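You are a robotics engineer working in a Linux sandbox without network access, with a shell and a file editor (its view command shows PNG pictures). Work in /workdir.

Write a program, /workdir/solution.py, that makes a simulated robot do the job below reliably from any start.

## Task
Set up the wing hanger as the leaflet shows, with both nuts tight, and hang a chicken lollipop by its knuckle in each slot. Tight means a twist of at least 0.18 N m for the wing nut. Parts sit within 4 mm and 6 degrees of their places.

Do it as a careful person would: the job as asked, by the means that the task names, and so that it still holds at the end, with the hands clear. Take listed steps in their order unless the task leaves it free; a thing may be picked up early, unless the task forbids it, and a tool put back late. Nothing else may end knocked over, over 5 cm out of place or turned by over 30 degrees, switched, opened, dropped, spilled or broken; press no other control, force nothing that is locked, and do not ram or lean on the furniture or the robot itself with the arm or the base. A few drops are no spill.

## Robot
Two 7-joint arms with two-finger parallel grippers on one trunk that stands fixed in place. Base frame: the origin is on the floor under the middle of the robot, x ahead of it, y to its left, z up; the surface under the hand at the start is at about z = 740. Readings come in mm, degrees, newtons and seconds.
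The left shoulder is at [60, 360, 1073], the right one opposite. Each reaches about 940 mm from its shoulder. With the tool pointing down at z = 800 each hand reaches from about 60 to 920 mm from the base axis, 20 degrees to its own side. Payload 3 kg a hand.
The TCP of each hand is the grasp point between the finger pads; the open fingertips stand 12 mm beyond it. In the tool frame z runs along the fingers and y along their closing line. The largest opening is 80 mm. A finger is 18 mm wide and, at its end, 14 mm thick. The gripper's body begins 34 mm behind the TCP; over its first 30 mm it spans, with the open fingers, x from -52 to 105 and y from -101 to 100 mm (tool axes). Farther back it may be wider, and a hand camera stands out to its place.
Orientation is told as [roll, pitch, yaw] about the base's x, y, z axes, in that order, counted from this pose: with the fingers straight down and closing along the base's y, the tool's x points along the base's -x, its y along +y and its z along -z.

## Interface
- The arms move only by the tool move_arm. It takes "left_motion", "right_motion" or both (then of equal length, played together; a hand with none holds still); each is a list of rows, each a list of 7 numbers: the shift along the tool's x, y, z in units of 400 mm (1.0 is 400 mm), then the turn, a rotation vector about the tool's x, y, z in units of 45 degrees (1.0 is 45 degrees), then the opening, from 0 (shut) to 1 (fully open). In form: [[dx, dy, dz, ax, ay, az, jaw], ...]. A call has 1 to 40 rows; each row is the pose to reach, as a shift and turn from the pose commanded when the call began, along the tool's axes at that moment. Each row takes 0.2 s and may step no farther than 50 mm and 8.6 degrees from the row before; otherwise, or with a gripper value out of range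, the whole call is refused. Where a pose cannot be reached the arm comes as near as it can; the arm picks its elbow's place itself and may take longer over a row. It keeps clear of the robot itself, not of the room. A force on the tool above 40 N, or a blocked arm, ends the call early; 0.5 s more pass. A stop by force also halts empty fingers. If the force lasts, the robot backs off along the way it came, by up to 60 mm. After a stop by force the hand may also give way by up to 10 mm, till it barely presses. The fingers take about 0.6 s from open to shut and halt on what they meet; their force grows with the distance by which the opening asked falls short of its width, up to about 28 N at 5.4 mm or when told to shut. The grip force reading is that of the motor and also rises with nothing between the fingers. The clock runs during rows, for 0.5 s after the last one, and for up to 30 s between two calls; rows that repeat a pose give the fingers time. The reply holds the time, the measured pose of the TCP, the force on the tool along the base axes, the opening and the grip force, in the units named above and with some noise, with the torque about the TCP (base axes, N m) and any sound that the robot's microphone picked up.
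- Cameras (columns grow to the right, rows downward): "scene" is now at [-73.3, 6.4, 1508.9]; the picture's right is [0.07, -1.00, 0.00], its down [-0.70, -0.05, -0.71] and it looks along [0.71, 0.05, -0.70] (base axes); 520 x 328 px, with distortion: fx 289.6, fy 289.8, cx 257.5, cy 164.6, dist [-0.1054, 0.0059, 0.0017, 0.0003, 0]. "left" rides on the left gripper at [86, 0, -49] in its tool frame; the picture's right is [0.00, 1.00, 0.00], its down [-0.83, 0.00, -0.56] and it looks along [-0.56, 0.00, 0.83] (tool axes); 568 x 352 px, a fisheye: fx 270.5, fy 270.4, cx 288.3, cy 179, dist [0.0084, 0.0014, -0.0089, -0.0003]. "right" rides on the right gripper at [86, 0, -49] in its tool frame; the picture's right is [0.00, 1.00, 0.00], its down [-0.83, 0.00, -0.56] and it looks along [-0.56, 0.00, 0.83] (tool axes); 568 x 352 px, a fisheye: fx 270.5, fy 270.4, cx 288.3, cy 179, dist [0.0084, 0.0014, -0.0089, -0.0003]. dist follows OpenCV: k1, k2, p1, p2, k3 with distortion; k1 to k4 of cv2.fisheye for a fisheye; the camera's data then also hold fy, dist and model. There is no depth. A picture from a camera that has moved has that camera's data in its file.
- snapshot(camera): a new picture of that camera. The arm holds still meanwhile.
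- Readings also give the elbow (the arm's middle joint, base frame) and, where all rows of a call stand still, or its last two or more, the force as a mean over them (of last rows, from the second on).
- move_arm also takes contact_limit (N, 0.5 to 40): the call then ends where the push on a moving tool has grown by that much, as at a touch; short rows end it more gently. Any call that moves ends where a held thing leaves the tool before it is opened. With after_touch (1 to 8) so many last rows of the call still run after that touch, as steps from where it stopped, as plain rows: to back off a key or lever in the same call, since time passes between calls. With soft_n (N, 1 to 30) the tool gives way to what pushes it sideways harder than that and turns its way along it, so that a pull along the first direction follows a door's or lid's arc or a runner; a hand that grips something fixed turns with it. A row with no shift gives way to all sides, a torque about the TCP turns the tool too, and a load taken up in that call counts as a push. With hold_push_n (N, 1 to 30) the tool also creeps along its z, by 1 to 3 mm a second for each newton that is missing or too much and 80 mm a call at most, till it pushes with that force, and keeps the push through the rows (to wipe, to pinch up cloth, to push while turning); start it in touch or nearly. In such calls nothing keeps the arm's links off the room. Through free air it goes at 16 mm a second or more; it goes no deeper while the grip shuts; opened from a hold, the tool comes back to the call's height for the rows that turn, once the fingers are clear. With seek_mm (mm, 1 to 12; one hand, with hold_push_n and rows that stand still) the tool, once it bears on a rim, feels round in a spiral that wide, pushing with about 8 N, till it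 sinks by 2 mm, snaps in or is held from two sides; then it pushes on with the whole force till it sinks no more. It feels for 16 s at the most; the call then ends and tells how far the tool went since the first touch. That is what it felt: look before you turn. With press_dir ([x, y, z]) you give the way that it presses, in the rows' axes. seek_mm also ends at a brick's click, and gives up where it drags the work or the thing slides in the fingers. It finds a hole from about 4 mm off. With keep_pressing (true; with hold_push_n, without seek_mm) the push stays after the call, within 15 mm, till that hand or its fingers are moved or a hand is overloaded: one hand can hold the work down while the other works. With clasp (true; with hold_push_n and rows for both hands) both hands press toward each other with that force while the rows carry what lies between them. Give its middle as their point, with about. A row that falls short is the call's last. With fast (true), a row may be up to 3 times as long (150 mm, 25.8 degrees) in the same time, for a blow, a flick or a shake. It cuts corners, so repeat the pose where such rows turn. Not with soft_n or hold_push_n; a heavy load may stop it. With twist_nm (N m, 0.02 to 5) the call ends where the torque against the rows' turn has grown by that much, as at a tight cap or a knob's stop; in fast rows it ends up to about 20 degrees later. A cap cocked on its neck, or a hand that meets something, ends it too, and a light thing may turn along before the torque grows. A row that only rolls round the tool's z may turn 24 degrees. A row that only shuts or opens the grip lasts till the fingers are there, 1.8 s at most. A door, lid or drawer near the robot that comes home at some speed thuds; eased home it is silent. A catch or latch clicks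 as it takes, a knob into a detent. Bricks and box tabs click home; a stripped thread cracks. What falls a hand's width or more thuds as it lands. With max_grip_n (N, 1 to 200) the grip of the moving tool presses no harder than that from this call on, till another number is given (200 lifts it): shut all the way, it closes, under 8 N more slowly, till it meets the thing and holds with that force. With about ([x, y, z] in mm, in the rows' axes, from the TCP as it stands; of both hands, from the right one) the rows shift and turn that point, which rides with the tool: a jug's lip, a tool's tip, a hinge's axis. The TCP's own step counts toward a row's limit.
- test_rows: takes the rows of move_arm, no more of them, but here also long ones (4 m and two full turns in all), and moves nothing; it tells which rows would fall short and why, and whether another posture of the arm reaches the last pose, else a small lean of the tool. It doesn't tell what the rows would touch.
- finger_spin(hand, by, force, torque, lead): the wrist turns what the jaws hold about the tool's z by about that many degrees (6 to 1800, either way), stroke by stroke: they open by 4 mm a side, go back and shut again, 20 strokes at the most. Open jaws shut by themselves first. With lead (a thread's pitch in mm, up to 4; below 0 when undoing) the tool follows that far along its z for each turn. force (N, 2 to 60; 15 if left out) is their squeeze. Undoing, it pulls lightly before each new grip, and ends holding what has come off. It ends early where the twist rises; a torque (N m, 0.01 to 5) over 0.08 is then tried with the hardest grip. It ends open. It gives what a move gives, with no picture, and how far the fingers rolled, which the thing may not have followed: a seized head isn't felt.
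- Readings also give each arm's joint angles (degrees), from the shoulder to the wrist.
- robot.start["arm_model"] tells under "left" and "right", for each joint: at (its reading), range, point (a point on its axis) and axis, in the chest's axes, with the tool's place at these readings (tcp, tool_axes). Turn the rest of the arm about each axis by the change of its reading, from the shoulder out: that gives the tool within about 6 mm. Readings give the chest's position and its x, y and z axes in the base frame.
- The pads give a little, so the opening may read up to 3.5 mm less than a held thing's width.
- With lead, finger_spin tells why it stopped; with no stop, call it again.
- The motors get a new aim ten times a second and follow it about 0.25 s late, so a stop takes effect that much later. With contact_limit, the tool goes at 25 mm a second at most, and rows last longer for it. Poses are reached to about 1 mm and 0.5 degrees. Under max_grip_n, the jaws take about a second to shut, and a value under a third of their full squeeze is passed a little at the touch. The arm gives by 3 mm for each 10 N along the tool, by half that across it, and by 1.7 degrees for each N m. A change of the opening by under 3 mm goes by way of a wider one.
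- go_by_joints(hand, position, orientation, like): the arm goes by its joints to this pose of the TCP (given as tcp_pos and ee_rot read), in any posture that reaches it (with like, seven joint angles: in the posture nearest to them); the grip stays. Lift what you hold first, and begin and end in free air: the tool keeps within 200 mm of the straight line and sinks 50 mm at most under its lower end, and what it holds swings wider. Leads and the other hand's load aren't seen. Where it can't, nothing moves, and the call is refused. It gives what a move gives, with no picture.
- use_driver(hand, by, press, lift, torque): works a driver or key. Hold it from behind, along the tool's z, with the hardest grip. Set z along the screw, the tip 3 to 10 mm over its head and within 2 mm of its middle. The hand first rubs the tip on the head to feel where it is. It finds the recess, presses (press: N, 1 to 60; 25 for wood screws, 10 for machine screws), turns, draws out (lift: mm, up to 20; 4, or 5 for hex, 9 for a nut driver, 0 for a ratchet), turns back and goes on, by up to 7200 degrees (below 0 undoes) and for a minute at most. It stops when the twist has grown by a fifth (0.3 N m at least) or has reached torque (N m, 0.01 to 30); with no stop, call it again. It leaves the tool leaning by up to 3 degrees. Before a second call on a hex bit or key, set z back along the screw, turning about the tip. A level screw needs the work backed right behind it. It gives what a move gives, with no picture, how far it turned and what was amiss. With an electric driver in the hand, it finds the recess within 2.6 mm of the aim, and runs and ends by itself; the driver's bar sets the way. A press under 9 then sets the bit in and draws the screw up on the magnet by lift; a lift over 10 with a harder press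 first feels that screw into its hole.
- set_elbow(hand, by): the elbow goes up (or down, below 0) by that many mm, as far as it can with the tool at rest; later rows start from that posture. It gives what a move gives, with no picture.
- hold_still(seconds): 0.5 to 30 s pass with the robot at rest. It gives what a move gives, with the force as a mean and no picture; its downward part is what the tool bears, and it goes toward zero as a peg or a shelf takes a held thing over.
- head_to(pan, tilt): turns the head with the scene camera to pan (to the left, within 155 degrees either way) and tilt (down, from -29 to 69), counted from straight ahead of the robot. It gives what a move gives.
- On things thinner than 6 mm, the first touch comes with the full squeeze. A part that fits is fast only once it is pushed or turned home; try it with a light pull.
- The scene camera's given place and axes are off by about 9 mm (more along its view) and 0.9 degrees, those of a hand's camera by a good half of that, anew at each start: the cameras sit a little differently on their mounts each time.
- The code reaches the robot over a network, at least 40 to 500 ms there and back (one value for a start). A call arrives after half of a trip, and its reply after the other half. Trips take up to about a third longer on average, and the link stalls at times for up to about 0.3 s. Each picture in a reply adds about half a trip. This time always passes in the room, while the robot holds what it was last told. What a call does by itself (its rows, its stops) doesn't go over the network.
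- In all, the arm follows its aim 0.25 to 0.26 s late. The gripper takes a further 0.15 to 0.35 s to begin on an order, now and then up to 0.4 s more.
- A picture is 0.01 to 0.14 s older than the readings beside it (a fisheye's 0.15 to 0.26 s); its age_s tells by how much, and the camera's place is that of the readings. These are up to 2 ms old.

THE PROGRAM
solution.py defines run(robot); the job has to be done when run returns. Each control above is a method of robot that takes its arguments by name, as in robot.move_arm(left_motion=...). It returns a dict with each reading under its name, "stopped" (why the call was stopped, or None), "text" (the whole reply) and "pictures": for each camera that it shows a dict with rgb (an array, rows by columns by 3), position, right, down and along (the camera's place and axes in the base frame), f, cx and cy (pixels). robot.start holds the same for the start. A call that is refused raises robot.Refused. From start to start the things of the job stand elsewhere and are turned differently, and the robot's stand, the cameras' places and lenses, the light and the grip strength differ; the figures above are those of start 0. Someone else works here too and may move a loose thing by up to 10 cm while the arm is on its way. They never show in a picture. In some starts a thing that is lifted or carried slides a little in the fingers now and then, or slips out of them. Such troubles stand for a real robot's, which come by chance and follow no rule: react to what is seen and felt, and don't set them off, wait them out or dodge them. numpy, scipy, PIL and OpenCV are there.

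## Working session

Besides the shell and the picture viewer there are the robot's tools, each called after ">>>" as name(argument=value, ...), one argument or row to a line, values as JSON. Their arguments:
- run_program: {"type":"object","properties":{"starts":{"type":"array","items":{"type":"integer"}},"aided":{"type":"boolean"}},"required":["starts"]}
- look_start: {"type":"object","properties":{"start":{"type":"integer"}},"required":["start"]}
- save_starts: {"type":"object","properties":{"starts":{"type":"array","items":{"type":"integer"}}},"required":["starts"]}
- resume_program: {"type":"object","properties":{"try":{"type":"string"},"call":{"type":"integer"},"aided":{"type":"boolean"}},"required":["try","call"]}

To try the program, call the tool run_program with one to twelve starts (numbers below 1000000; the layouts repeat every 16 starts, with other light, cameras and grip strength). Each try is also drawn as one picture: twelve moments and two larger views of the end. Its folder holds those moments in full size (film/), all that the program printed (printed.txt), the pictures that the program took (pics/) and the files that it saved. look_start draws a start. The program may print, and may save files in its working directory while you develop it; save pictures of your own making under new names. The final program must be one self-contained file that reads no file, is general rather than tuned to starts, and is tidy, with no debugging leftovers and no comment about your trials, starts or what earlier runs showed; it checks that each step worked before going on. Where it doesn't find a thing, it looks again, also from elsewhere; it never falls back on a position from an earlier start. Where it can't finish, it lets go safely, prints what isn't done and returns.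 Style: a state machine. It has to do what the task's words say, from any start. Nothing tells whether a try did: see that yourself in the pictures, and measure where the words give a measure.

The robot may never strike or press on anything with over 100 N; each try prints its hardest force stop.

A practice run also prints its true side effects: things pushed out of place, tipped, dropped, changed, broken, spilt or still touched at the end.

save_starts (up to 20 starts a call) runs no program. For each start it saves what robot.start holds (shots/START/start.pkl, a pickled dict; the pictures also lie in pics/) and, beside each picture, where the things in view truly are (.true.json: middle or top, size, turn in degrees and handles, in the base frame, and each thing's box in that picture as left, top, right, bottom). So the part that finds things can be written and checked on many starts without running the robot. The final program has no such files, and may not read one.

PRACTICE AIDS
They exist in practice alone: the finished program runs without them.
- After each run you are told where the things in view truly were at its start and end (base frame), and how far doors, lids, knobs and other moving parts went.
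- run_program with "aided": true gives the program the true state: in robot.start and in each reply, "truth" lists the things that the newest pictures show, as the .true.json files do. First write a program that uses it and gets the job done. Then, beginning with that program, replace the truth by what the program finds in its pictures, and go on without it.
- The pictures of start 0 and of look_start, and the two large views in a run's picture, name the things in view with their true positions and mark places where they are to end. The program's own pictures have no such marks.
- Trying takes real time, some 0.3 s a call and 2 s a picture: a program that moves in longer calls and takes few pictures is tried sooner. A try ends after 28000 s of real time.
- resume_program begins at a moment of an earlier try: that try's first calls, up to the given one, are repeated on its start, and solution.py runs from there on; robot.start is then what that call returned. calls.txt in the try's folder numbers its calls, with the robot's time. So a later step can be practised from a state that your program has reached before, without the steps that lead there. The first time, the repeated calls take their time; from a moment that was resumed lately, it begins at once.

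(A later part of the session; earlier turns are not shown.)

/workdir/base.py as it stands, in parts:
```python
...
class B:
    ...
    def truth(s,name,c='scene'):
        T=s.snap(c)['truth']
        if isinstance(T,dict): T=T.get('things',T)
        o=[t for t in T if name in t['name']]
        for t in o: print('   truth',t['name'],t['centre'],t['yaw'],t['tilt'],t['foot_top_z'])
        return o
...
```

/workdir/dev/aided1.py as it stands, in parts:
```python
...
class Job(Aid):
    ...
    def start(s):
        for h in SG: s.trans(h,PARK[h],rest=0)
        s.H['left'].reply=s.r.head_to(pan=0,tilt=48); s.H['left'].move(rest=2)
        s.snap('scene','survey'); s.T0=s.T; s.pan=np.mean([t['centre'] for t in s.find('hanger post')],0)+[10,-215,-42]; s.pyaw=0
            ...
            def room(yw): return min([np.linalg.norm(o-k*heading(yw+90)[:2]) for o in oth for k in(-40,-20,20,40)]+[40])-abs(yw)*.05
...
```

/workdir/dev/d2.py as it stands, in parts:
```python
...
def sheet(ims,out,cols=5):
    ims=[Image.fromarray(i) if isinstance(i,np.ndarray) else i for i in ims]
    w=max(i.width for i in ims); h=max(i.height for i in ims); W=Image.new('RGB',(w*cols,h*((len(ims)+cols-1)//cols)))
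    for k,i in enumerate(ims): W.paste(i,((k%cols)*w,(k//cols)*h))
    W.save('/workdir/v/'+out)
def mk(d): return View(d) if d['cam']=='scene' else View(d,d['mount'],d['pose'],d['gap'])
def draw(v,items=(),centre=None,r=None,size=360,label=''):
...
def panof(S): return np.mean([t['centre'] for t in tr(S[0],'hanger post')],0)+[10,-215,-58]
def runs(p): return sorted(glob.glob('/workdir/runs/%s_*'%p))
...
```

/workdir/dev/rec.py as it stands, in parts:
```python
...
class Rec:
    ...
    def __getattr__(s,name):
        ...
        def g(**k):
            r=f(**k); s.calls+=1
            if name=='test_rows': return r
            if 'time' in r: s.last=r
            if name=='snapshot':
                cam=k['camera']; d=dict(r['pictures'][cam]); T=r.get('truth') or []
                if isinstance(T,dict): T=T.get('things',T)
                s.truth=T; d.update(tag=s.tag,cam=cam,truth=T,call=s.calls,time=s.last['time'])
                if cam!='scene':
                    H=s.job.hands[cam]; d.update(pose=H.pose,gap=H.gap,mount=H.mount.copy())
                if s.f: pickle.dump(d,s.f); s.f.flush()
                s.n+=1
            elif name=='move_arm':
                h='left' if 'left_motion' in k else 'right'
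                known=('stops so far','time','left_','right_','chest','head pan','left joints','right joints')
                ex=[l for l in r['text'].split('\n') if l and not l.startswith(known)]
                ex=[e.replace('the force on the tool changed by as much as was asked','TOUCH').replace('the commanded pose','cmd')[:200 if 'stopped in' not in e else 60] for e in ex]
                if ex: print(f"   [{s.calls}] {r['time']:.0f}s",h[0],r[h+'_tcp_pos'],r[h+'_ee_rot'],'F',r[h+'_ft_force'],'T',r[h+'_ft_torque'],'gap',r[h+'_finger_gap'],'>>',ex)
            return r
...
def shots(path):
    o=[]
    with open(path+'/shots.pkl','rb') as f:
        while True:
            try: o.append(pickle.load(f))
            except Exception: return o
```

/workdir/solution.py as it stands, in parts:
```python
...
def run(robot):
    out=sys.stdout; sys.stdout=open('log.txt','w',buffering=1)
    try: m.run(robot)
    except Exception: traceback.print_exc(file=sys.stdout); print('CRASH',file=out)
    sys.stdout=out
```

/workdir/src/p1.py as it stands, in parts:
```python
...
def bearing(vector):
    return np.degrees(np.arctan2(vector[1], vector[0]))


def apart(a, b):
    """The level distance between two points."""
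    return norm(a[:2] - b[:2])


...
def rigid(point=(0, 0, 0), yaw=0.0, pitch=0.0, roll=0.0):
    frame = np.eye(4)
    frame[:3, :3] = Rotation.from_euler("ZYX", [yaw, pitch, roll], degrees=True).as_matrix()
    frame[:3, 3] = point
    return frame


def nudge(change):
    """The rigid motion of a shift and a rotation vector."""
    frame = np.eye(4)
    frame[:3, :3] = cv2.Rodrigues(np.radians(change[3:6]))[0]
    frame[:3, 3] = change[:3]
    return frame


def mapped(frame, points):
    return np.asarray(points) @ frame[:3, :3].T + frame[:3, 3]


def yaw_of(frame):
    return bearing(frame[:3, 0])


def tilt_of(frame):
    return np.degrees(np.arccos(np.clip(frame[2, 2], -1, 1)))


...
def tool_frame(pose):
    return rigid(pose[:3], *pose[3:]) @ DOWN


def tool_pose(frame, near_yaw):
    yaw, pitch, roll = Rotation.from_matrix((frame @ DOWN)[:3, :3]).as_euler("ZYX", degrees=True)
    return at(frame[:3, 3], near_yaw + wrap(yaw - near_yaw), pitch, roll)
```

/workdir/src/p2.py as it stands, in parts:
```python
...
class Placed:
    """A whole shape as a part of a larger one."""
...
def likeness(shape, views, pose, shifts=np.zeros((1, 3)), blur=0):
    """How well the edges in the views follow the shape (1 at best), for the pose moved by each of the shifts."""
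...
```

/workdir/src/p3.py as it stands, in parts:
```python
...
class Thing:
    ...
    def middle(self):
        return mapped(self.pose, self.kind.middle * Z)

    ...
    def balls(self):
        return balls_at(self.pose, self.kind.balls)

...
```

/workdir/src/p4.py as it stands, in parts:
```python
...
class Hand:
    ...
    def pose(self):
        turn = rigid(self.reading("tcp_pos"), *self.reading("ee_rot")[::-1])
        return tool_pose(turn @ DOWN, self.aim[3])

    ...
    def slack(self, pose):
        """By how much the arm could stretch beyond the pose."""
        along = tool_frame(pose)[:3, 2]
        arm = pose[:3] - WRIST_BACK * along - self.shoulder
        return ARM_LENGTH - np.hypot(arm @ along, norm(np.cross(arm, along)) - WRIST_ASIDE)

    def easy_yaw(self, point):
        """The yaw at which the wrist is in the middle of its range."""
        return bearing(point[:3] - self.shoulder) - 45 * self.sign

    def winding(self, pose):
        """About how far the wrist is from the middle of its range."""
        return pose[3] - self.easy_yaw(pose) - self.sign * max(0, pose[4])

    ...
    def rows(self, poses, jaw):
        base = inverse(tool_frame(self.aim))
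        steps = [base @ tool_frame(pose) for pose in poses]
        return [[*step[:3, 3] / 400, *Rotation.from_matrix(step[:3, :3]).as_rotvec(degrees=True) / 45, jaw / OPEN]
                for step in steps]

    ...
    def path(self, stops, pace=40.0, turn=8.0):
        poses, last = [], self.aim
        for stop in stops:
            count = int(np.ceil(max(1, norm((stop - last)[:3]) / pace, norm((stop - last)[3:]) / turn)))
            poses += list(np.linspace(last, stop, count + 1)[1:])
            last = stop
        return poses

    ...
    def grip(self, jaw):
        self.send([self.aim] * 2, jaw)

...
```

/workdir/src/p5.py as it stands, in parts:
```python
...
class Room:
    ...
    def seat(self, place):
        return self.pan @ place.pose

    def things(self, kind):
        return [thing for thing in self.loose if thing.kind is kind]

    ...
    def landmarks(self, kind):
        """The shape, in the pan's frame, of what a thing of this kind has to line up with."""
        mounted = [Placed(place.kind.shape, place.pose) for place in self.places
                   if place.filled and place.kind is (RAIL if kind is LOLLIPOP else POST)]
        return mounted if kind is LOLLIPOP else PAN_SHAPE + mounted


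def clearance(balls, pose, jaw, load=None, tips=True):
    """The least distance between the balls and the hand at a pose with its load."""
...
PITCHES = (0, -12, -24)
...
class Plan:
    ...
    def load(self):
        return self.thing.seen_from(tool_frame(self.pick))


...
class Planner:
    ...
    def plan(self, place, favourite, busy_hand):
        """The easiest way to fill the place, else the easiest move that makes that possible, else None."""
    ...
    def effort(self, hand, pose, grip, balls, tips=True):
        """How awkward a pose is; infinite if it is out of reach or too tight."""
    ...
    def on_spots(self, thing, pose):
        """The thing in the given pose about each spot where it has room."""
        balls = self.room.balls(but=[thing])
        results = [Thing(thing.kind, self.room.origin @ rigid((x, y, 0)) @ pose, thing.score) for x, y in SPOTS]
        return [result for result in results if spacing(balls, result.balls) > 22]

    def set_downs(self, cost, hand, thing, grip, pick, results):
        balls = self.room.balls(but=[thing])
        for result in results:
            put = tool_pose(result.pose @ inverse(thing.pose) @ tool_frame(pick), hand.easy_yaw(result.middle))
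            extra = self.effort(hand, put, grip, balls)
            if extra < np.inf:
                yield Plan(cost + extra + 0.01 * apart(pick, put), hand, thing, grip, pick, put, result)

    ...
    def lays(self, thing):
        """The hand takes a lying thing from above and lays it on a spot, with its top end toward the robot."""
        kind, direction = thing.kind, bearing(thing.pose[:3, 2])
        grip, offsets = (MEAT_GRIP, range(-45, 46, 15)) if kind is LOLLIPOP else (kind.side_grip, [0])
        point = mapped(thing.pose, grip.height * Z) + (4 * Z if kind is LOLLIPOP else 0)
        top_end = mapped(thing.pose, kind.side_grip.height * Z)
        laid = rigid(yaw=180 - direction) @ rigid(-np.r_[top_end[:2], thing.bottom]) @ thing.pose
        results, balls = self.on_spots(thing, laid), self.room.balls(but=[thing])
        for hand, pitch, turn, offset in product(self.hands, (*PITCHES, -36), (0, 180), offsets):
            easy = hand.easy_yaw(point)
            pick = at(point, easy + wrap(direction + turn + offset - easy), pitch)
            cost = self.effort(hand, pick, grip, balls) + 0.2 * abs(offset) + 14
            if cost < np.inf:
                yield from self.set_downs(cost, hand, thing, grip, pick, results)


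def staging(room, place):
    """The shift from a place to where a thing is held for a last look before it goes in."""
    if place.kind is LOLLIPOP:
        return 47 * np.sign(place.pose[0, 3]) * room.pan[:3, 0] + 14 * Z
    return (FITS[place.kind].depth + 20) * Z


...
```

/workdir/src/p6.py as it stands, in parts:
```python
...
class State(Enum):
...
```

```bash
cd /workdir; cat > build.py <<'E'
"""Joins src/p1..p6 into one file."""
import re,sys
parts=[re.sub(r'^from p\d import \*\n+','',open(f'/workdir/src/p{k}.py').read(),flags=re.M).strip('\n') for k in range(1,7)]
open(sys.argv[1] if len(sys.argv)>1 else '/workdir/dev/sol.py','w').write('\n\n\n'.join(parts)+'\n')
E
python3 build.py; cat > dev/mock1.py <<'E'
"""Logic test: kinematic robot, perception replaced by truth."""
import sys,pickle,json,glob,time; sys.path[:0]=['/workdir/dev']
import sol; from sol import *
np.set_printoptions(precision=0,suppress=True,linewidth=200)
K={'hanger post':(POST,58.5),'slotted rail':(RAIL,11),'wing nut':(NUT,10),'chicken lollipop':(LOLLIPOP,42)}
class World:
    class Refused(Exception): pass
    def __init__(s,k,spin=0,drop=None):
        s.start=pickle.load(open(f'/workdir/shots/{k}/start.pkl','rb')); s.r=dict(s.start); A={}; s.drop=drop; s.lifts=0
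        for f in glob.glob(f'/workdir/shots/{k}/pics/*.true.json'):
            d=json.load(open(f))
            for t in (d if isinstance(d,list) else d.get('things',d)): A[tuple(t['centre'])]=t
        s.things=[]; s.pan=rigid(np.mean([t['centre'] for t in A.values() if 'post' in t['name']],0)+[10,-215,-58])
        for t in A.values():
            if t['name'] in K:
                kind,h=K[t['name']]; p=rigid(t['centre'],t['yaw']+(spin if t['tilt']>20 else 0),t['tilt'] if t['tilt']>20 else 0)@rigid((0,0,-h)); s.things.append(Thing(kind,p,1))
        s.held={}; s.notes=[]; s.pics=s.calls=0; s.strokes=0; s.tq=0; s.minc=99
    def head_to(s,**k): return s.r
    def snapshot(s,camera): s.pics+=1; return {'pictures':{camera:None}}
    def move_arm(s,**k):
        h='left' if 'left_motion' in k else 'right'; rows=np.array(k[h+'_motion']); assert 1<=len(rows)<=40; H=[x for x in s.job.hands if x.side==h][0]; s.calls+=1
        F=tool_frame(at(s.r[h+'_tcp_pos'],*s.r[h+'_ee_rot'][::-1])); L=F; stop=None; s.r=dict(s.r); yaw=H.aim[3]; jaw=rows[-1,6]*80; held=s.held.get(h)
        for r in rows:
            G=F@nudge(np.r_[r[:3]*400,r[3:6]*45]); D=inverse(L)@G; L=G; s.r['time']+=.2
            rv=Rotation.from_matrix(D[:3,:3]).as_rotvec(degrees=True); assert norm(D[:3,3])<=50 and (norm(rv)<=8.6 or norm(rv[:2])<.01 and norm(rv)<=24),(D,rv)
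            p=tool_pose(G,yaw); yaw=p[3]
            if H.slack(p)<0 or abs(H.winding(p))>158: s.notes.append('REACH %s %s %d %d'%(h,p,H.slack(p),H.winding(p)))
            if held: held[0].pose=G@held[1]
            if held and s.drop==s.lifts and p[2]>900:
                s.drop=None; t=held[0]; rest=t.kind.rests[-1][0]; t.pose=rigid((s.pan[0,3]-130,p[1],750),77)@rest; held=None; s.held[h]=None; s.r[h+'_finger_gap']=0; stop='the held thing left the tool'; break
            o=[t.balls for t in s.things if not(held and t is held[0]) and not (s.job.plan and apart(t.middle,p)<70 and t.kind is s.job.plan.thing.kind and min(norm(t.balls[:,:3]-p[:3],axis=1))<25 or apart(t.middle,p)<10)]
            c=clearance(np.vstack(o),p,max(jaw,s.r[h+'_finger_gap'] if held else 0),tips=p[2]<850)
            if c<0: s.notes.append('HIT %s %s %d'%(h,p,c))
            if 'contact_limit' in k and D[2,3]!=0 and G[2,3]<F[2,3]-1:
                if held:
                    t=held[0]; q=t.pose[:3,3]-s.pan[:3,3]; floor={POST:4,RAIL:104,NUT:114,LOLLIPOP:40}[t.kind] if abs(q[0])<35 and abs(q[1])<130 else None
                    if (q[2]<=floor if floor else t.bottom<=750): stop='touch'; break
            if 'twist_nm' in k and s.strokes>12: stop='twist'; break
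        s.r[h+'_ft_torque']=[0,0,0]
        if 'twist_nm' in k and held: s.strokes+=1; held[0].pose[2,3]=max(858,held[0].pose[2,3]-.5); held[1]=inverse(G)@held[0].pose; s.tq=.1
        elif held and s.strokes>12: s.tq+=.025; s.r[h+'_ft_torque']=[0,0,s.tq]
        if jaw==0 and not held and not stop and H.jaw>0:
            t=min(s.things,key=lambda t:min(norm(t.balls[:,:3]-p[:3],axis=1)-t.balls[:,3])); ok=min(norm(t.balls[:,:3]-p[:3],axis=1)-t.balls[:,3])<9
            if ok: s.held[h]=[t,inverse(G)@t.pose]
            if p[2]<860: s.strokes=0; s.lifts+=1
            s.r[h+'_finger_gap']=s.job.plan.grip.width*ok
        elif jaw>0:
            s.r[h+'_finger_gap']=jaw
            if held:
                t=held[0]; s.held[h]=None
                if 20<tilt_of(t.pose)<65: t.pose=rigid((*t.middle[:2],750),33)
        s.r[h+'_tcp_pos']=list(p[:3]); s.r[h+'_ee_rot']=list(p[3:][::-1]); s.r['text']=''; s.r['stopped']=stop; s.r['time']+=.9; return s.r
def go(k,spin=0,drop=None,verbose=False):
    w=World(k,spin,drop)
    class V:
        def __init__(s,pic,mount=None,pose=None,gap=0): s.tool=None if pose is None else tool_frame(pose)
    sol.View=V; sol.find_pan=lambda *a:w.pan; sol.find_leaflet=lambda *a:w.pan@rigid((150,0,-10),10)
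    sol.fit=lambda shape,views,pose,spread,*a,**k:(pose,np.zeros(len(spread))); sol.likeness=lambda *a:np.ones(1)
    sol.detect=lambda kind,views,c,span,taken:[Thing(t.kind,t.pose.copy(),1) for t in w.things if t.kind is kind and np.abs(t.middle-c)[:2].max()<span and t.bottom<765 and (norm(taken[:,:3]-t.middle,axis=1)>taken[:,3]+3).all()]
    sol.seated=lambda kind,views,seat:next((t for t in w.things if t.kind is kind and norm(t.pose[:3,3]-seat[:3,3])<8),None)
    log=[]
    class J(Job):
        def pick(s):
            p=s.plan; log.append('%s%s%s(%d,%d>%d,%d)'%(p.hand.side[0].upper(),p.thing.kind.name[0],'' if not p.result else '~relay' if p.thing.upright else '~stand' if p.result.upright else '~lay',*p.pick[3:5],*p.put[3:5])); return super().pick()
        def search(s): log.append('SEARCH'); return super().search()
    t0=time.time(); w.job=J(w); out=sys.stdout; import io; sys.stdout=io.StringIO()
    try: w.job.run()
    finally: txt=sys.stdout.getvalue(); sys.stdout=out
    print(k,spin,w.pan[:2,3],'%ds %d calls %d pics cpu %d'%(w.r['time'],w.calls,w.pics,time.time()-t0),' '.join(l for l in log if verbose or '~' in l or 'S' in l),'' if txt.startswith('The hanger') else txt[:300],w.notes[:3] or '',len(w.notes) or '')
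if __name__=='__main__':
    for k in eval(sys.argv[1]): go(*(k if isinstance(k,tuple) else (k,)),verbose=len(sys.argv)>2)
E
cd dev; (python3 mock1.py "range(0,16,2)" v > /tmp/o0 2>&1 & python3 mock1.py "range(1,16,2)" v > /tmp/o1 2>&1; wait); cat /tmp/o0 /tmp/o1 | cut -c1-700
```

```text
0 0 [730.  60.] 815s 397 calls 130 pics cpu 17 Lp(0,-11>0,-12) Lp(0,0>0,0) Lr(-90,0>-90,0) Ln~stand(0,0>90,58) Ln~relay(31,0>0,0) Rn(0,0>43,0) Ln(32,0>-4,0) Ll(-5,0>0,0) Ll(0,-11>15,-11) Ll(-12,-12>0,-12) Rl(2,-12>0,-12) Rl(30,-12>0,-12) Rl(0,0>0,0) Rl(0,0>0,0) Rl(5,0>0,0)   
2 0 [680. -40.] 878s 422 calls 136 pics cpu 14 Rp(0,0>0,0) Lp(0,0>0,0) Lr(-94,0>-89,0) Rn(20,0>37,0) Rn(24,0>55,0) Rl(0,-11>0,-12) Rl(0,0>0,0) Rl(0,0>0,0) Rl(67,0>0,0) Rl(5,0>0,0) Rl(38,-23>15,-24) Rl~lay(144,0>0,0) Rl~stand(0,-22>-90,77) Rl(0,0>0,0) Rl~lay(-8,-12>210,-12) Rl~stand(0,-22>-90,77) Rl(0,0>0,0)   
4 0 [730. -90.] 817s 396 calls 130 pics cpu 10 Rp(0,-11>0,-12) Lp(0,0>0,0) Rr(90,0>89,0) Rn(-35,0>32,0) Ln(-65,0>-15,0) Rl(0,-11>0,-12) Rl(45,-11>15,-11) Rl(0,0>0,0) Rl(-30,0>0,0) Rl(-2,0>0,0) Rl(-6,0>0,0) Rl(-74,0>0,0) Rl~lay(160,0>-15,0) Rl~stand(0,-22>-90,77) Rl(0,0>0,0)   
6 0 [680. -40.] 752s 370 calls 124 pics cpu 12 Rp(0,0>0,0) Lp(0,0>0,0) Lr(-90,0>-90,0) Rn(-20,0>37,0) Ln(-89,0>-13,0) Ll(3,0>0,0) Rl(-1,0>0,0) Rl(0,0>0,0) Rl(0,0>0,0) Rl(7,0>0,0) Rl(29,0>0,0) Rl(-74,0>0,0) Rl(24,-24>15,-24)   
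8 0 [680.  60.] 751s 369 calls 124 pics cpu 9 Lp(0,0>0,0) Lp(0,0>0,0) Lr(-89,0>-89,0) Ln(11,0>-24,0) Ln(81,0>-5,0) Ll(11,0>0,0) Ll(1,0>0,0) Ll(-1,0>0,0) Rl(45,0>0,0) Rl(0,0>0,0) Rl(0,0>0,0) Rl(-74,0>0,0) Rl(-1,0>0,0)   
10 0 [580.  60.] 803s 395 calls 130 pics cpu 11 Lp(0,0>0,0) Lp(0,0>0,0) Lr(-90,0>-89,0) Ln(21,0>-29,0) Ln(-78,0>-8,0) Ll(0,0>0,0) Ll(0,0>0,0) Ll(-3,0>0,0) Ll(-6,0>0,0) Ll(-75,0>0,0) Rl(0,0>0,0) Rl(-3,0>0,0) Rl~lay(-43,0>0,0) Rl~stand(0,-22>-90,77) Rl(0,0>0,0)   
12 0 [580.  10.] 807s 396 calls 130 pics cpu 11 Rp(0,0>0,0) Lp(0,0>0,0) Lr(-90,0>-89,0) Ln(-74,0>-32,0) Ln(-56,0>-13,0) Ll(11,0>0,0) Ll(0,0>0,0) Ll(4,0>0,0) Ll(0,0>0,0) Rl(13,0>0,0) Rl(-30,0>0,0) Rl(-17,0>0,0) Rl~lay(22,0>0,0) Rl~stand(0,-22>-90,77) Rl(0,0>0,0)   
14 0 [680.  10.] 900s 436 calls 176 pics cpu 10 Lp(0,0>0,0) Lp(0,0>0,0) Lr(-89,0>-90,0) Ln(-70,0>-27,0) Ln~stand(-91,0>90,58) Ln(32,0>-9,0) Ll(5,0>0,0) Ll(-5,-12>14,-11) Rl(2,0>0,0) Rl(45,0>0,0) Rl(-4,0>0,0) Rl(-7,0>0,0) Rl(-5,0>0,0) SEARCH SEARCH SEARCH the lollipop in near slot 4: no lollipop is to be found within reach
the lollipop in near slot 4: no lollipop is to be found within reach
the lollipop in near slot 4: no lollipop is to be found within reach
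Not done: the lollipop in near slot 4
  
1 0 [580.  10.] 752s 370 calls 124 pics cpu 13 Rp(0,0>0,0) Lp(0,0>0,0) Lr(-96,0>-90,0) Ln(-83,0>-32,0) Ln(-60,0>-13,0) Ll(5,0>0,0) Ll(1,0>0,0) Ll(48,0>0,0) Rl(0,0>0,0) Rl(4,0>0,0) Rl(7,0>0,0) Rl(-5,0>0,0) Rl(73,-24>15,-24)   
3 0 [730.  10.] 765s 372 calls 124 pics cpu 10 Lp(0,-11>0,-12) Lp(0,0>0,0) Lr(-89,0>-89,0) Rn(1,0>40,0) Ln(-83,0>-8,0) Ll(6,-11>0,-12) Ll(0,-11>14,-11) Rl(0,-12>0,-12) Rl(28,-11>0,-12) Rl(0,0>0,0) Rl(-2,0>0,0) Rl(-3,0>0,0) Rl(0,0>0,0)   
5 0 [580.  60.] 813s 396 calls 130 pics cpu 12 Lp(0,0>0,0) Lp(0,0>0,0) Lr(-108,0>-89,0) Ln(-55,0>-29,0) Ln(73,0>-8,0) Ll(0,0>0,0) Ll(-2,0>0,0) Ll(-60,0>0,0) Ll(-89,0>0,0) Ll(-3,-12>0,-12) Rl(-3,0>0,0) Rl(-1,0>0,0) Rl~lay(173,0>-15,0) Rl~stand(0,-21>-90,77) Rl(0,0>0,0)   
7 0 [730.  10.] 791s 385 calls 127 pics cpu 10 Lp(0,-11>0,-12) Lp(0,0>0,0) Lr(-89,0>-90,0) Ln~relay(-69,0>0,0) Rn(0,0>40,0) Ln(-56,0>-8,0) Ll(1,-11>0,-12) Ll(-30,-11>14,-11) Rl(0,-12>0,-12) Rl(29,-12>0,-12) Rl(0,0>0,0) Rl(0,0>0,0) Rl(5,0>0,0) Rl(-5,0>0,0)   
9 0 [630.  10.] 781s 383 calls 127 pics cpu 12 Rp(0,0>0,0) Lp(0,0>0,0) Lr(-75,0>-90,0) Ln(-89,0>-29,0) Ln~stand(0,0>90,58) Ln(33,0>-11,0) Ll(4,0>0,0) Ll(6,0>0,0) Ll(0,0>0,0) Rl(-3,0>0,0) Rl(-3,0>0,0) Rl(45,0>0,0) Rl(0,0>0,0) Rl(4,0>0,0)   
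11 0 [730.  60.] 786s 384 calls 127 pics cpu 10 Lp(0,-11>0,-12) Lp(0,0>0,0) Lr(-90,0>-90,0) Ln~relay(-44,0>0,0) Rn(0,0>43,0) Ln(84,0>-4,0) Ll(6,0>0,0) Ll(0,-11>15,-11) Ll(-3,-12>0,-12) Rl(45,-11>0,-12) Rl(0,-11>0,-12) Rl(7,0>0,0) Rl(-7,0>0,0) Rl(-66,0>0,0)   
13 0 [730. -40.] 817s 396 calls 130 pics cpu 11 Rp(0,-23>0,-23) Lp(0,0>0,0) Lr(-89,0>-90,0) Rn(27,0>36,0) Ln(35,0>-12,0) Ll(-14,-11>0,-12) Rl(8,-12>15,-11) Rl(2,-11>0,-12) Rl(15,0>0,0) Rl(-3,0>0,0) Rl(4,0>0,0) Rl(2,0>0,0) Rl~lay(160,0>0,0) Rl~stand(0,-22>-90,77) Rl(0,0>0,0)   
15 0 [680. 110.] 844s 408 calls 133 pics cpu 9 Lp(0,0>0,0) Lp(0,0>0,0) Lr(81,0>-89,0) Ln(31,0>-21,0) Ln~stand(-6,0>90,58) Ln(32,0>-1,0) Ll(4,0>0,0) Ll(0,0>0,0) Ll(0,0>0,0) Ll(60,0>0,0) Ll(36,-12>0,-12) Rl(0,0>0,0) Rl(-74,0>0,0) Rl~lay(70,-36>-30,-36) Rl~stand(0,-20>-90,77) Rl(0,0>0,0)   
```

```bash
cd /workdir/dev; (python3 mock1.py "[(k,90) for k in (0,2,4,5,9,10,12,13,14,15)]+[(k,-90) for k in (14,15,2,0)]" > /tmp/o0 2>&1 & python3 mock1.py "[(k,0,d) for k,d in ((0,1),(1,2),(3,3),(4,1),(6,4),(7,7),(8,9),(11,2),(13,1),(13,12))]" > /tmp/o1 2>&1; wait); cat /tmp/o0 /tmp/o1 | cut -c1-400
```

```text
0 90 [730.  60.] 816s 397 calls 130 pics cpu 17 Ln~stand(89,0>90,58) Ln~relay(31,0>0,0)   
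2 90 [680. -40.] 927s 448 calls 179 pics cpu 16 Rl~lay(-110,-12>15,-12) Rl~stand(0,-22>-90,77) SEARCH SEARCH SEARCH the lollipop in near slot 4: no lollipop is to be found within reach
the lollipop in near slot 4: no lollipop is to be found within reach
the lollipop in near slot 4: no lollipop is to be found within reach
Not done: the lollipop in near slot 4
  
4 90 [730. -90.] 813s 396 calls 130 pics cpu 14 Rl~lay(-95,0>0,0) Rl~stand(0,-22>-90,77)   
5 90 [580.  60.] 808s 395 calls 130 pics cpu 19 Rl~lay(-80,0>0,0) Rl~stand(0,-21>-90,77)   
9 90 [630.  10.] 782s 383 calls 127 pics cpu 17 Ln~stand(90,0>90,58)   
10 90 [580.  60.] 803s 395 calls 130 pics cpu 15 Rl~lay(46,0>0,0) Rl~stand(0,-22>-90,77)   
12 90 [580.  10.] 810s 396 calls 130 pics cpu 16 Rl~lay(111,0>0,0) Rl~stand(0,-22>-90,77)   
13 90 [730. -40.] 815s 396 calls 130 pics cpu 15 Rl~lay(-109,0>0,0) Rl~stand(0,-22>-90,77)   
14 90 [680.  10.] 894s 435 calls 176 pics cpu 16 Ln~stand(-1,0>90,58) SEARCH SEARCH SEARCH the lollipop in near slot 4: no lollipop is to be found within reach
the lollipop in near slot 4: no lollipop is to be found within reach
the lollipop in near slot 4: no lollipop is to be found within reach
Not done: the lollipop in near slot 4
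  
15 90 [680. 110.] 898s 435 calls 176 pics cpu 19 Ln~stand(84,0>90,58) SEARCH SEARCH SEARCH the lollipop in near slot 4: no lollipop is to be found within reach
the lollipop in near slot 4: no lollipop is to be found within reach
the lollipop in near slot 4: no lollipop is to be found within reach
Not done: the lollipop in near slot 4
  
14 -90 [680.  10.] 905s 437 calls 176 pics cpu 15 Ln~stand(-181,0>90,58) SEARCH SEARCH SEARCH the lollipop in near slot 4: no lollipop is to be found within reach
the lollipop in near slot 4: no lollipop is to be found within reach
the lollipop in near slot 4: no lollipop is to be found within reach
Not done: the lollipop in near slot 4
  
15 -90 [680. 110.] 848s 409 calls 133 pics cpu 10 Ln~stand(-96,0>90,58) Rl~lay(26,-36>15,-36) Rl~stand(0,-20>-90,77)   
2 -90 [680. -40.] 868s 420 calls 136 pics cpu 12 Rl~lay(54,0>0,0) Rl~stand(0,-22>-90,77) Rl~lay(22,-36>-29,-35) Rl~stand(0,-21>-90,77)   
0 -90 [730.  60.] 820s 398 calls 130 pics cpu 18 Ln~stand(-91,0>90,58) Ln~relay(31,0>0,0)   
0 0 [730.  60.] 874s 425 calls 139 pics cpu 17 Lp~stand(-103,-12>90,77) Ln~stand(0,0>90,58) Ln~relay(31,0>0,0) the right post: the left arm stopped: the held thing left the tool
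The hanger is set up and every slot holds a lollipop.
  
1 0 [580.  10.] 811s 398 calls 133 pics cpu 15 Lp~stand(-103,-12>90,77) the left post: the left arm stopped: the held thing left the tool
The hanger is set up and every slot holds a lollipop.
  
3 0 [730.  10.] 791s 386 calls 130 pics cpu 12  the rail: the left arm stopped: the held thing left the tool
The hanger is set up and every slot holds a lollipop.
  
4 0 [730. -90.] 357s 153 calls 102 pics cpu 4 SEARCH SEARCH SEARCH the right post: the right arm stopped: the held thing left the tool
the left post: no post is to be found within reach
the left post: no post is to be found within reach
the left post: no post is to be found within reach
Not done: the left post, the rail, the right wing nut, the left wing nut, the l  
6 0 [680. -40.] 560s 263 calls 126 pics cpu 7 Ln~relay(-89,0>0,0) SEARCH SEARCH SEARCH the right wing nut: the right arm stopped: the held thing left the tool
the left wing nut: no nut is to be found within reach
the left wing nut: no nut is to be found within reach
the left wing nut: no nut is to be found within reach
Not done: the left wing nut, the lollipop in far slot 1, the lolli  
7 0 [730.  10.] 886s 427 calls 139 pics cpu 23 Ln~relay(-69,0>0,0) Ll~lay(-58,0>44,0) Ll~stand(0,-22>90,77) the lollipop in far slot 1: the left arm stopped: the held thing left the tool
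The hanger is set up and every slot holds a lollipop.
  
8 0 [680.  60.] 835s 409 calls 136 pics cpu 16 Ll~lay(-102,0>0,0) Ll~stand(0,-22>90,77) the lollipop in far slot 4: the right arm stopped: the held thing left the tool
The hanger is set up and every slot holds a lollipop.
  
11 0 [730.  60.] 846s 412 calls 136 pics cpu 14 Lp~stand(-103,-12>90,77) Ln~relay(-44,0>0,0) the left post: the left arm stopped: the held thing left the tool
The hanger is set up and every slot holds a lollipop.
  
13 0 [730. -40.] 878s 424 calls 139 pics cpu 15 Lp~stand(-103,-12>90,77) Rl~lay(160,0>0,0) Rl~stand(0,-22>-90,77) the right post: the right arm stopped: the held thing left the tool
The hanger is set up and every slot holds a lollipop.
  
13 0 [730. -40.] 902s 438 calls 144 pics cpu 20 Rl~lay(160,0>0,0) Rl~stand(0,-22>-90,77) SEARCH Rl~lay(-103,0>0,0) Rl~stand(0,-22>-90,77) the lollipop in near slot 3: the right arm stopped: the held thing left the tool
The hanger is set up and every slot holds a lollipop.
  
```

```bash
cd /workdir; df -h . | tail -1; du -sh runs; python3 - <<'E'
s=open('src/p5.py').read()
a=s.index("        grip, offsets = (MEAT_GRIP"); b=s.index("def staging(")
s=s[:a]+'''        grip, offsets, rolls = (MEAT_GRIP, range(-45, 46, 15), (0, -20, 20)) if kind is LOLLIPOP else (kind.side_grip, [0], [0])
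        point = mapped(thing.pose, grip.height * Z) + (4 * Z if kind is LOLLIPOP else 0)
        top_end = mapped(thing.pose, kind.side_grip.height * Z)
        laid = rigid(yaw=180 - direction) @ rigid(-np.r_[top_end[:2], thing.bottom]) @ thing.pose
        results, balls, picks = self.on_spots(thing, laid), self.room.balls(but=[thing]), []
        for hand, pitch, turn, offset, roll in product(self.hands, (*PITCHES, -36), (0, 180), offsets, rolls):
            easy = hand.easy_yaw(point)
            pick = at(point, easy + wrap(direction + turn + offset - easy), pitch, roll)
            picks.append((self.effort(hand, pick, grip, balls) + 0.2 * abs(offset) + 0.5 * abs(roll) + 14, hand, pick))
        for cost, hand, pick in sorted(picks, key=lambda choice: choice[0])[:12]:
            if cost < np.inf:
                yield from self.set_downs(cost, hand, thing, grip, pick, results)


'''+s[b:]
open('src/p5.py','w').write(s)
s=open('dev/rec.py').read()
s=s.replace("H=s.job.hands[cam];","H=[h for h in s.job.hands if h.side==cam][0];")
open('dev/rec.py','w').write(s)
E
cat > dev/main.py <<'E'
"""Dev-only: runs the job with logging against the truth (the job itself never reads it)."""
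import sys,time; sys.path[:0]=['/workdir/dev']
import sol; from sol import *
from rec import Rec
NM={'post':('hanger post',58.5),'rail':('slotted rail',11),'nut':('wing nut',10),'lollipop':('chicken lollipop',42)}
def f1(x): return '['+' '.join('%.1f'%v for v in np.ravel(x))+']'
class Logged(Job):
    def __init__(s,robot):
        super().__init__(robot); robot.job=s; s.all={}
        for st in State:
            if st is not State.DONE: setattr(s,st.name.lower(),s.wrap(st.name.lower()))
    def wrap(s,n):
        f=getattr(s,n)
        def g():
            s.robot.tag=n+' '+s.place.name
            if n not in('choose',): print('%.0fs [%d] %s'%(s.robot.last['time'],s.robot.calls,n.upper()),s.place.name if n in('examine','search') else '',s.desc() if n=='pick' else '')
            s.before(n); r=f(); s.after(n); return r
        return g
    def before(s,n): pass
    def desc(s):
        p=s.plan; return '%s %s %s > %s cost %.0f'%(p.hand.side,'' if not p.result else 'relay' if p.thing.upright else 'stand' if p.result.upright else 'lay',f1(p.pick),f1(p.put),p.cost)
    def true(s,kind,pose,T=None):
        nm,h=NM[kind.name]; c=mapped(pose,h*Z); T=[t for t in (s.robot.truth if T is None else T) if t['name']==nm]
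        if not T: return None,None
        t=min(T,key=lambda t:norm(c-t['centre'])); return t,c-t['centre']
    def err(s,th):
        t,e=s.true(th.kind,th.pose)
        if t is None: return ''
        return 'err %s'%f1(e)+(' dyaw %.1f'%wrap(yaw_of(th.pose)-t['yaw'],th.kind.period) if th.kind.period and th.upright else '')+(' tilt %d/%d'%(tilt_of(th.pose),t['tilt']) if t['tilt']>1 or tilt_of(th.pose)>2 else '')
    def after(s,n):
        r=s.room
        if n=='calibrate': print('  pan',f1(r.pan[:3,3]),'%.2f'%yaw_of(r.pan),[f1(h.mount) for h in s.hands],'leaflet',len(r.fixtures))
        if n=='survey':
            for k in FIRST_LOOKS: print('  ',k.name,[(int(t.middle[0]-r.pan[0,3]),int(t.middle[1]-r.pan[1,3]),round(float(t.score),2))+(() if t.upright else ('L%d'%bearing(t.pose[:3,2]),)) for t in r.things(k)])
        if n=='examine': print('   score %.2f'%s.examined.score,s.err(s.examined))
        if n=='tighten': print('   twist %.2f'%s.twist)
    def follow_hanger(s,view):
        old=s.room.pan; super().follow_hanger(view); r=s.room; T=[t for t in s.robot.truth if t['name'] in('drip pan','slotted rail') and abs(t['centre'][0]-r.pan[0,3])<40]
        print('   hanger like %.2f moved'%likeness(r.landmarks(s.place.kind),[view],r.pan)[0],f1(r.pan[:3,3]-old[:3,3]),'now',f1(r.pan[:3,3]),'%.2f'%yaw_of(r.pan),[(t['name'][-4:],t['centre'][:2],t['yaw']) for t in T])
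    def grasp_seen(s,hand,view):
        m=super().grasp_seen(hand,view); L=hand.load; t,e=s.true(L.kind,view.tool@L.pose)
        c=mapped(L.pose,NM[L.kind.name][1]*Z)
        print('   in hand: seen',f1(mapped(m,c)-c),'ry %.1f'%Rotation.from_matrix(m[:3,:3]).as_rotvec(degrees=True)[1],'like %.2f'%likeness(L.kind.shape,[view],view.tool@m@L.pose)[0],'gap',hand.gap,'' if t is None else 'true %s tilt %d'%(f1(-e@view.tool[:3,:3]),t['tilt']))
        return m
def run(robot,cls=Logged):
    robot=Rec(robot); j=cls(robot)
    s0=sol.seated
    def seated(kind,views,seat):
        th=s0(kind,views,seat); sh=[KNUCKLE] if kind is LOLLIPOP else kind.shape; t,e=j.true(kind,seat)
        print('   seated',kind.name,'NO' if th is None else 'like %.2f miss %s'%(likeness(sh,views,th.pose)[0],f1(th.pose[:3,3]-seat[:3,3])),'' if t is None else 'true %s tilt %d'%(f1(-e),t['tilt'])); return th
    sol.seated=seated
    try: j.run()
    finally: sol.seated=s0
    print('END %.0fs'%robot.last['time'],'calls',robot.calls,'pics',robot.n,'setbacks',j.setbacks); return j
E
cat > solution.py <<'E'
import sys, traceback; sys.path.insert(0,'/workdir/dev')
import main as m
def run(robot):
    out=sys.stdout; sys.stdout=open('log.txt','w',buffering=1)
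    try: j=m.run(robot); print('undone',[p.name for p in j.room.places if not p.filled][:2],'setbacks',j.setbacks,file=out)
    except Exception: traceback.print_exc(file=sys.stdout); print('CRASH',file=out)
    sys.stdout=out
E
python3 build.py; cd dev; python3 mock1.py "[(14,90),(15,90),(2,90)]" | cut -c1-300
```

```text
/dev/vda        252G  2.5G   79G   4% /
1.1G	runs
14 90 [680.  10.] 849s 409 calls 133 pics cpu 17 Ln~stand(-1,0>90,58) Rl~lay(32,-36>29,-36) Ll~stand(0,-21>90,77)   
15 90 [680. 110.] 898s 435 calls 176 pics cpu 16 Ln~stand(84,0>90,58) SEARCH SEARCH SEARCH the lollipop in near slot 4: no lollipop is to be found within reach
the lollipop in near slot 4: no lollipop is to be found within reach
the lollipop in near slot 4: no lollipop is to be found within reach
Not done: the lollipop in near slot 4
  
2 90 [680. -40.] 877s 421 calls 136 pics cpu 15 Rl~lay(-110,-12>15,-12) Rl~stand(0,-22>-90,77) Rl~lay(52,0>180,0) Rl~stand(0,-22>-90,77)   
```

>>> run_program(
  starts=[8,16,18],
  aided=true,
)

```text
start 8: the program ran to its end; ended at 437 s after 230 calls; force stops 0; side effects: none; picture: runs/017_start8/film.png
truly, at the start (base frame, mm): hanger post middle [635.0, 275.0, 808.0], turned -90.0 degrees; hanger post middle [705.0, 275.0, 808.0], turned -90.0 degrees; slotted rail middle [530.0, 100.0, 761.0], turned -90.0 degrees; chicken lollipop middle [440.0, -234.0, 782.0], turned -1.0 degrees; chicken lollipop middle [587.0, -250.0, 796.0], turned -90.0 degrees; chicken lollipop middle [654.0, -250.0, 796.0], turned -90.0 degrees; chicken lollipop middle [734.0, -333.0, 788.0], turned -77.0 degrees; chicken lollipop middle [503.0, -206.0, 796.0], turned -179.0 degrees; chicken lollipop middle [587.0, -120.0, 792.0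], turned 101.0 degrees; chicken lollipop middle [654.0, -180.0, 796.0], turned -90.0 degrees; chicken lollipop middle [721.0, -180.0, 796.0], turned -90.0 degrees; wing nut middle [424.0, 278.0, 750.0], turned 81.0 degrees; wing nut middle [570.0, 381.0, 760.0], turned -168.0 degrees; steel dish middle [620.0, -215.0, 756.0], turned -90.0 degrees; yellow prep board middle [620.0, 60.0, 755.0], turned -90.0 degrees; drip pan middle [680.0, 60.0, 766.0], turned -90.0 degrees
truly, at the end (base frame, mm): hanger post middle [680.0, -64.0, 812.0], turned -90.0 degrees; hanger post middle [681.0, 185.0, 812.0], turned -90.0 degrees; slotted rail middle [511.0, 81.0, 761.0], turned -90.0 degrees; chicken lollipop middle [440.0, -234.0, 782.0], turned -1.0 degrees; chicken lollipop middle [587.0, -250.0, 796.0], turned -90.0 degrees; chicken lollipop middle [654.0, -250.0, 796.0], turned -90.0 degrees; chicken lollipop middle [734.0, -333.0, 788.0], turned -78.0 degrees; chicken lollipop middle [503.0, -206.0, 796.0], turned -179.0 degrees; chicken lollipop middle [587.0, -120.0, 792.0], turned 101.0 degrees; chicken lollipop middle [654.0, -180.0, 796.0], turned -90.0 degrees; chicken lollipop middle [721.0, -180.0, 796.0], turned -90.0 degrees; wing nut middle [424.0, 278.0, 750.0], turned 81.0 degrees; wing nut middle [570.0, 381.0, 760.0], turned -168.0 degrees; steel dish middle [620.0, -215.0, 756.0], turned -90.0 degrees
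undone ['the rail', 'the right wing nut'] setbacks 9

start 16: the program ran to its end; ended at 466 s after 233 calls; force stops 0; side effects: none; picture: runs/017_start16/film.png
truly, at the start (base frame, mm): hanger post middle [685.0, 275.0, 808.0], turned -90.0 degrees; hanger post middle [755.0, 275.0, 808.0], turned -90.0 degrees; slotted rail middle [580.0, 100.0, 761.0], turned -90.0 degrees; chicken lollipop middle [603.0, -252.0, 796.0], turned 78.0 degrees; chicken lollipop middle [629.0, -311.0, 792.0], turned 30.0 degrees; chicken lollipop middle [704.0, -250.0, 796.0], turned -90.0 degrees; chicken lollipop middle [735.0, -349.0, 782.0], turned -114.0 degrees; chicken lollipop middle [584.0, -121.0, 792.0], turned -141.0 degrees; chicken lollipop middle [637.0, -180.0, 796.0], turned -90.0 degrees; chicken lollipop middle [704.0, -180.0, 796.0], turned -90.0 degrees; chicken lollipop middle [775.0, -227.0, 796.0], turned -87.0 degrees; wing nut middle [542.0, 283.0, 760.0], turned -149.0 degrees; wing nut middle [615.0, 459.0, 747.0], turned 179.0 degrees; steel dish middle [670.0, -215.0, 756.0], turned -90.0 degrees; yellow prep board middle [670.0, 60.0, 755.0], turned -90.0 degrees; drip pan middle [730.0, 60.0, 766.0], turned -90.0 degrees
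truly, at the end (base frame, mm): hanger post middle [731.0, -65.0, 812.0], turned -90.0 degrees; hanger post middle [730.0, 185.0, 812.0], turned -90.0 degrees; slotted rail middle [560.0, 80.0, 761.0], turned -90.0 degrees; chicken lollipop middle [603.0, -252.0, 796.0], turned 78.0 degrees; chicken lollipop middle [629.0, -311.0, 792.0], turned 30.0 degrees; chicken lollipop middle [704.0, -250.0, 796.0], turned -90.0 degrees; chicken lollipop middle [735.0, -349.0, 782.0], turned -114.0 degrees; chicken lollipop middle [584.0, -121.0, 792.0], turned -141.0 degrees; chicken lollipop middle [637.0, -180.0, 796.0], turned -90.0 degrees; chicken lollipop middle [704.0, -180.0, 796.0], turned -90.0 degrees; chicken lollipop middle [775.0, -227.0, 796.0], turned -87.0 degrees; wing nut middle [542.0, 283.0, 760.0], turned -149.0 degrees; wing nut middle [615.0, 459.0, 747.0], turned 179.0 degrees
undone ['the rail', 'the right wing nut'] setbacks 9

start 18: the program ran to its end; ended at 420 s after 234 calls; force stops 0; side effects: none; picture: runs/017_start18/film.png
truly, at the start (base frame, mm): hanger post middle [635.0, 175.0, 808.0], turned -90.0 degrees; hanger post middle [705.0, 175.0, 808.0], turned -90.0 degrees; slotted rail middle [522.0, -42.0, 761.0], turned 86.0 degrees; chicken lollipop middle [501.0, -444.0, 782.0], turned -100.0 degrees; chicken lollipop middle [605.0, -512.0, 754.0], turned -36.0 degrees; chicken lollipop middle [654.0, -350.0, 796.0], turned -90.0 degrees; chicken lollipop middle [902.0, -427.0, 754.0], turned -38.0 degrees; chicken lollipop middle [520.0, -280.0, 796.0], turned -90.0 degrees; chicken lollipop middle [587.0, -280.0, 796.0], turned -90.0 degrees; chicken lollipop middle [648.0, -222.0, 792.0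], turned -172.0 degrees; chicken lollipop middle [706.0, -283.0, 796.0], turned 172.0 degrees; wing nut middle [514.0, 159.0, 760.0], turned -160.0 degrees; wing nut middle [461.0, 263.0, 760.0], turned 24.0 degrees; steel dish middle [620.0, -315.0, 756.0], turned -90.0 degrees; drip pan middle [680.0, -40.0, 766.0], turned -90.0 degrees; yellow prep board middle [620.0, -40.0, 755.0], turned -90.0 degrees
truly, at the end (base frame, mm): hanger post middle [680.0, -165.0, 812.0], turned -90.0 degrees; hanger post middle [680.0, 85.0, 812.0], turned -90.0 degrees; slotted rail middle [510.0, -60.0, 761.0], turned 90.0 degrees; chicken lollipop middle [501.0, -444.0, 782.0], turned -100.0 degrees; chicken lollipop middle [605.0, -512.0, 754.0], turned -36.0 degrees; chicken lollipop middle [654.0, -350.0, 796.0], turned -90.0 degrees; chicken lollipop middle [902.0, -427.0, 754.0], turned -38.0 degrees; chicken lollipop middle [520.0, -280.0, 796.0], turned -90.0 degrees; chicken lollipop middle [587.0, -280.0, 796.0], turned -90.0 degrees; chicken lollipop middle [648.0, -222.0, 792.0], turned -172.0 degrees; chicken lollipop middle [706.0, -283.0, 796.0], turned 172.0 degrees; wing nut middle [514.0, 159.0, 760.0], turned -160.0 degrees; wing nut middle [461.0, 263.0, 760.0], turned 24.0 degrees; steel dish middle [620.0, -315.0, 756.0], turned -90.0 degrees
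undone ['the rail', 'the right wing nut'] setbacks 9
```

```bash
cd /workdir/runs; head -60 017_start8/log.txt | cut -c1-250
```

```text
0s [0] CALIBRATE  
  pan [680.3 60.1 749.5] 0.03 ['[-6.0 -1.6 9.4 -0.3 0.1 -0.2]', '[-1.0 -8.4 -4.8 0.5 0.3 0.3]'] leaflet 1
57s [35] SURVEY  
   post [(-45, 214, 0.32), (24, 214, 0.29)]
   nut [(-256, 218, 0.48), (-109, 320, 0.42)]
   rail [(-150, 39, 0.8)]
   lollipop [(-26, -239, 1.21), (-94, -180, 1.21), (-176, -266, 1.13), (-93, -309, 1.23), (-240, -294, 1.14), (-26, -308, 1.21), (40, -239, 1.17), (53, -391, 1.09)]
143s [64] EXAMINE the right post 
   score 0.33 err [-0.0 0.2 0.9] dyaw 0.1
154s [69] PICK  left  [635.0 275.2 838.4 0.1 0.0 0.0] > [680.4 -64.9 841.5 0.0 0.0 0.0] cost 3
   in hand: seen [0.5 0.0 -0.2] ry 0.4 like 0.41 gap 13.5 true [0.1 0.3 0.5] tilt 0
176s [81] INSTALL  
   hanger like 0.75 moved [-0.1 -0.1 0.8] now [680.2 60.1 750.3] 0.04 [(' pan', [680.0, 60.0], -90.0)]
   in hand: seen [-0.3 0.0 -0.4] ry 0.2 like 0.46 gap 13.5 true [0.3 -0.0 0.4] tilt 0
   [86] 185s l [680.2, -64.4, 842.0] [0.0, 0.2, 0.1] F [0.3, 0.4, 0.2] T [-0.06, -0.03, 0.02] gap 13.5 >> ['stopped in row 10 (left hand): TOUCH; cmd now lies on the ro']
188s [88] CHECK  
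   seated post like 0.42 miss [-0.4 0.3 -0.1] true [-0.3 0.9 -0.8] tilt 0
191s [92] EXAMINE the left post 
   score 0.31 err [-0.5 0.0 1.6] dyaw -0.1
196s [96] PICK  left  [704.5 275.0 839.1 -0.1 0.0 0.0] > [680.1 185.1 842.3 0.0 0.0 0.0] cost 1
   in hand: seen [-1.0 0.0 1.5] ry -1.2 like 0.37 gap 13.6 true [-0.7 -0.3 2.7] tilt 0
221s [110] INSTALL  
   hanger like 0.61 moved [0.0 -0.0 -0.9] now [680.2 60.0 749.4] -0.04 [(' pan', [680.0, 60.0], -90.0)]
   in hand: seen [-0.1 0.0 1.2] ry -0.8 like 0.36 gap 13.6 true [-0.4 0.1 2.3] tilt 0
   [116] 231s l [680.5, 184.7, 844.1] [0.2, 0.1, -0.1] F [-1.8, 0.3, -0.3] T [-0.01, 0.06, -0.03] gap 13.6 >> ['stopped in row 9 (left hand): TOUCH; cmd now lies on the row']
234s [118] CHECK  
   seated post like 0.41 miss [-0.1 -0.2 1.0] true [0.7 -0.0 0.1] tilt 0
237s [122] EXAMINE the rail 
   score 0.76 err [0.2 -0.1 0.4] dyaw 0.1
241s [126] PICK  left  [530.2 99.9 769.9 -89.9 0.1 -0.0] > [680.2 60.0 872.9 -90.0 0.0 0.0] cost 5
   in hand: seen [-0.1 0.0 0.2] ry -0.6 like 0.62 gap 9.9 true [-0.1 0.1 0.7] tilt 0
264s [140] INSTALL  
the rail: the hanger is not where it was
268s [142] RECOVER  
274s [144] INSTALL  
the rail: the hanger is not where it was
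276s [146] RECOVER  
282s [148] INSTALL  
the rail: the hanger is not where it was
283s [150] RECOVER  
289s [152] SET_DOWN  
   [154] 295s l [510.5, 79.8, 769.8] [0.0, -0.1, -90.1] F [-1.1, 0.5, -1.6] T [-0.35, -0.07, -0.08] gap 9.9 >> ['stopped in row 10 (left hand): TOUCH; cmd now lies on the ro']
299s [157] EXAMINE the rail 
   score 0.77 err [-0.2 -0.3 0.1] dyaw -0.1
304s [161] PICK  left  [510.9 79.6 769.6 -90.1 0.1 -0.2] > [680.2 60.0 872.9 -90.0 0.0 0.0] cost 5
   in hand: seen [0.1 0.0 -0.7] ry -0.1 like 0.58 gap 10.0 true [0.4 -0.1 0.0] tilt 0
328s [175] INSTALL  
the rail: the hanger is not where it was
331s [177] RECOVER  
337s [179] INSTALL  
the rail: the hanger is not where it was
338s [181] RECOVER  
344s [183] INSTALL  
the rail: the hanger is not where it was
346s [185] RECOVER  
351s [187] SET_DOWN  
   [189] 357s l [510.6, 80.3, 769.7] [0.0, 0.1, -90.1] F [-0.1, 0.3, -3.9] T [0.1, 0.05, 0.04] gap 10.0 >> ['stopped in row 11 (left hand): TOUCH; cmd now lies on the ro']
361s [192] EXAMINE the rail 
   score 0.75 err [-0.4 -0.9 0.1] dyaw -0.1
366s [196] PICK  left  [510.6 80.1 769.6 -90.1 0.1 -0.1] > [680.2 60.0 872.9 -90.0 0.0 0.0] cost 5
```

```bash
cd /workdir/dev; cat > d3.py <<'E'
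import sys,glob,time,pickle,os; sys.path[:0]=['/workdir/dev']
from sol import *
src=open('/workdir/dev/d2.py').read().split('\n',2)[2]; exec(src)
def tagged(S,key): return [d for d in S if d['tag'].startswith(key)]
E
cat > t22.py <<'E'
from d3 import *
ims=[]
for r in runs('017')[::2]:
    S=shots(r); P=rigid(panof(S))
    for d in (tagged(S,'install the rail')[0],tagged(S,'install the right post')[0]):
        ims.append(draw(mk(d),[(PAN_SHAPE+[Placed(POST.shape,rigid((0,y,4))) for y in(125,-125)],P)],size=380))
sheet(ims,'a.png',2)
E
python3 t22.py
```

```text
(no output)
```

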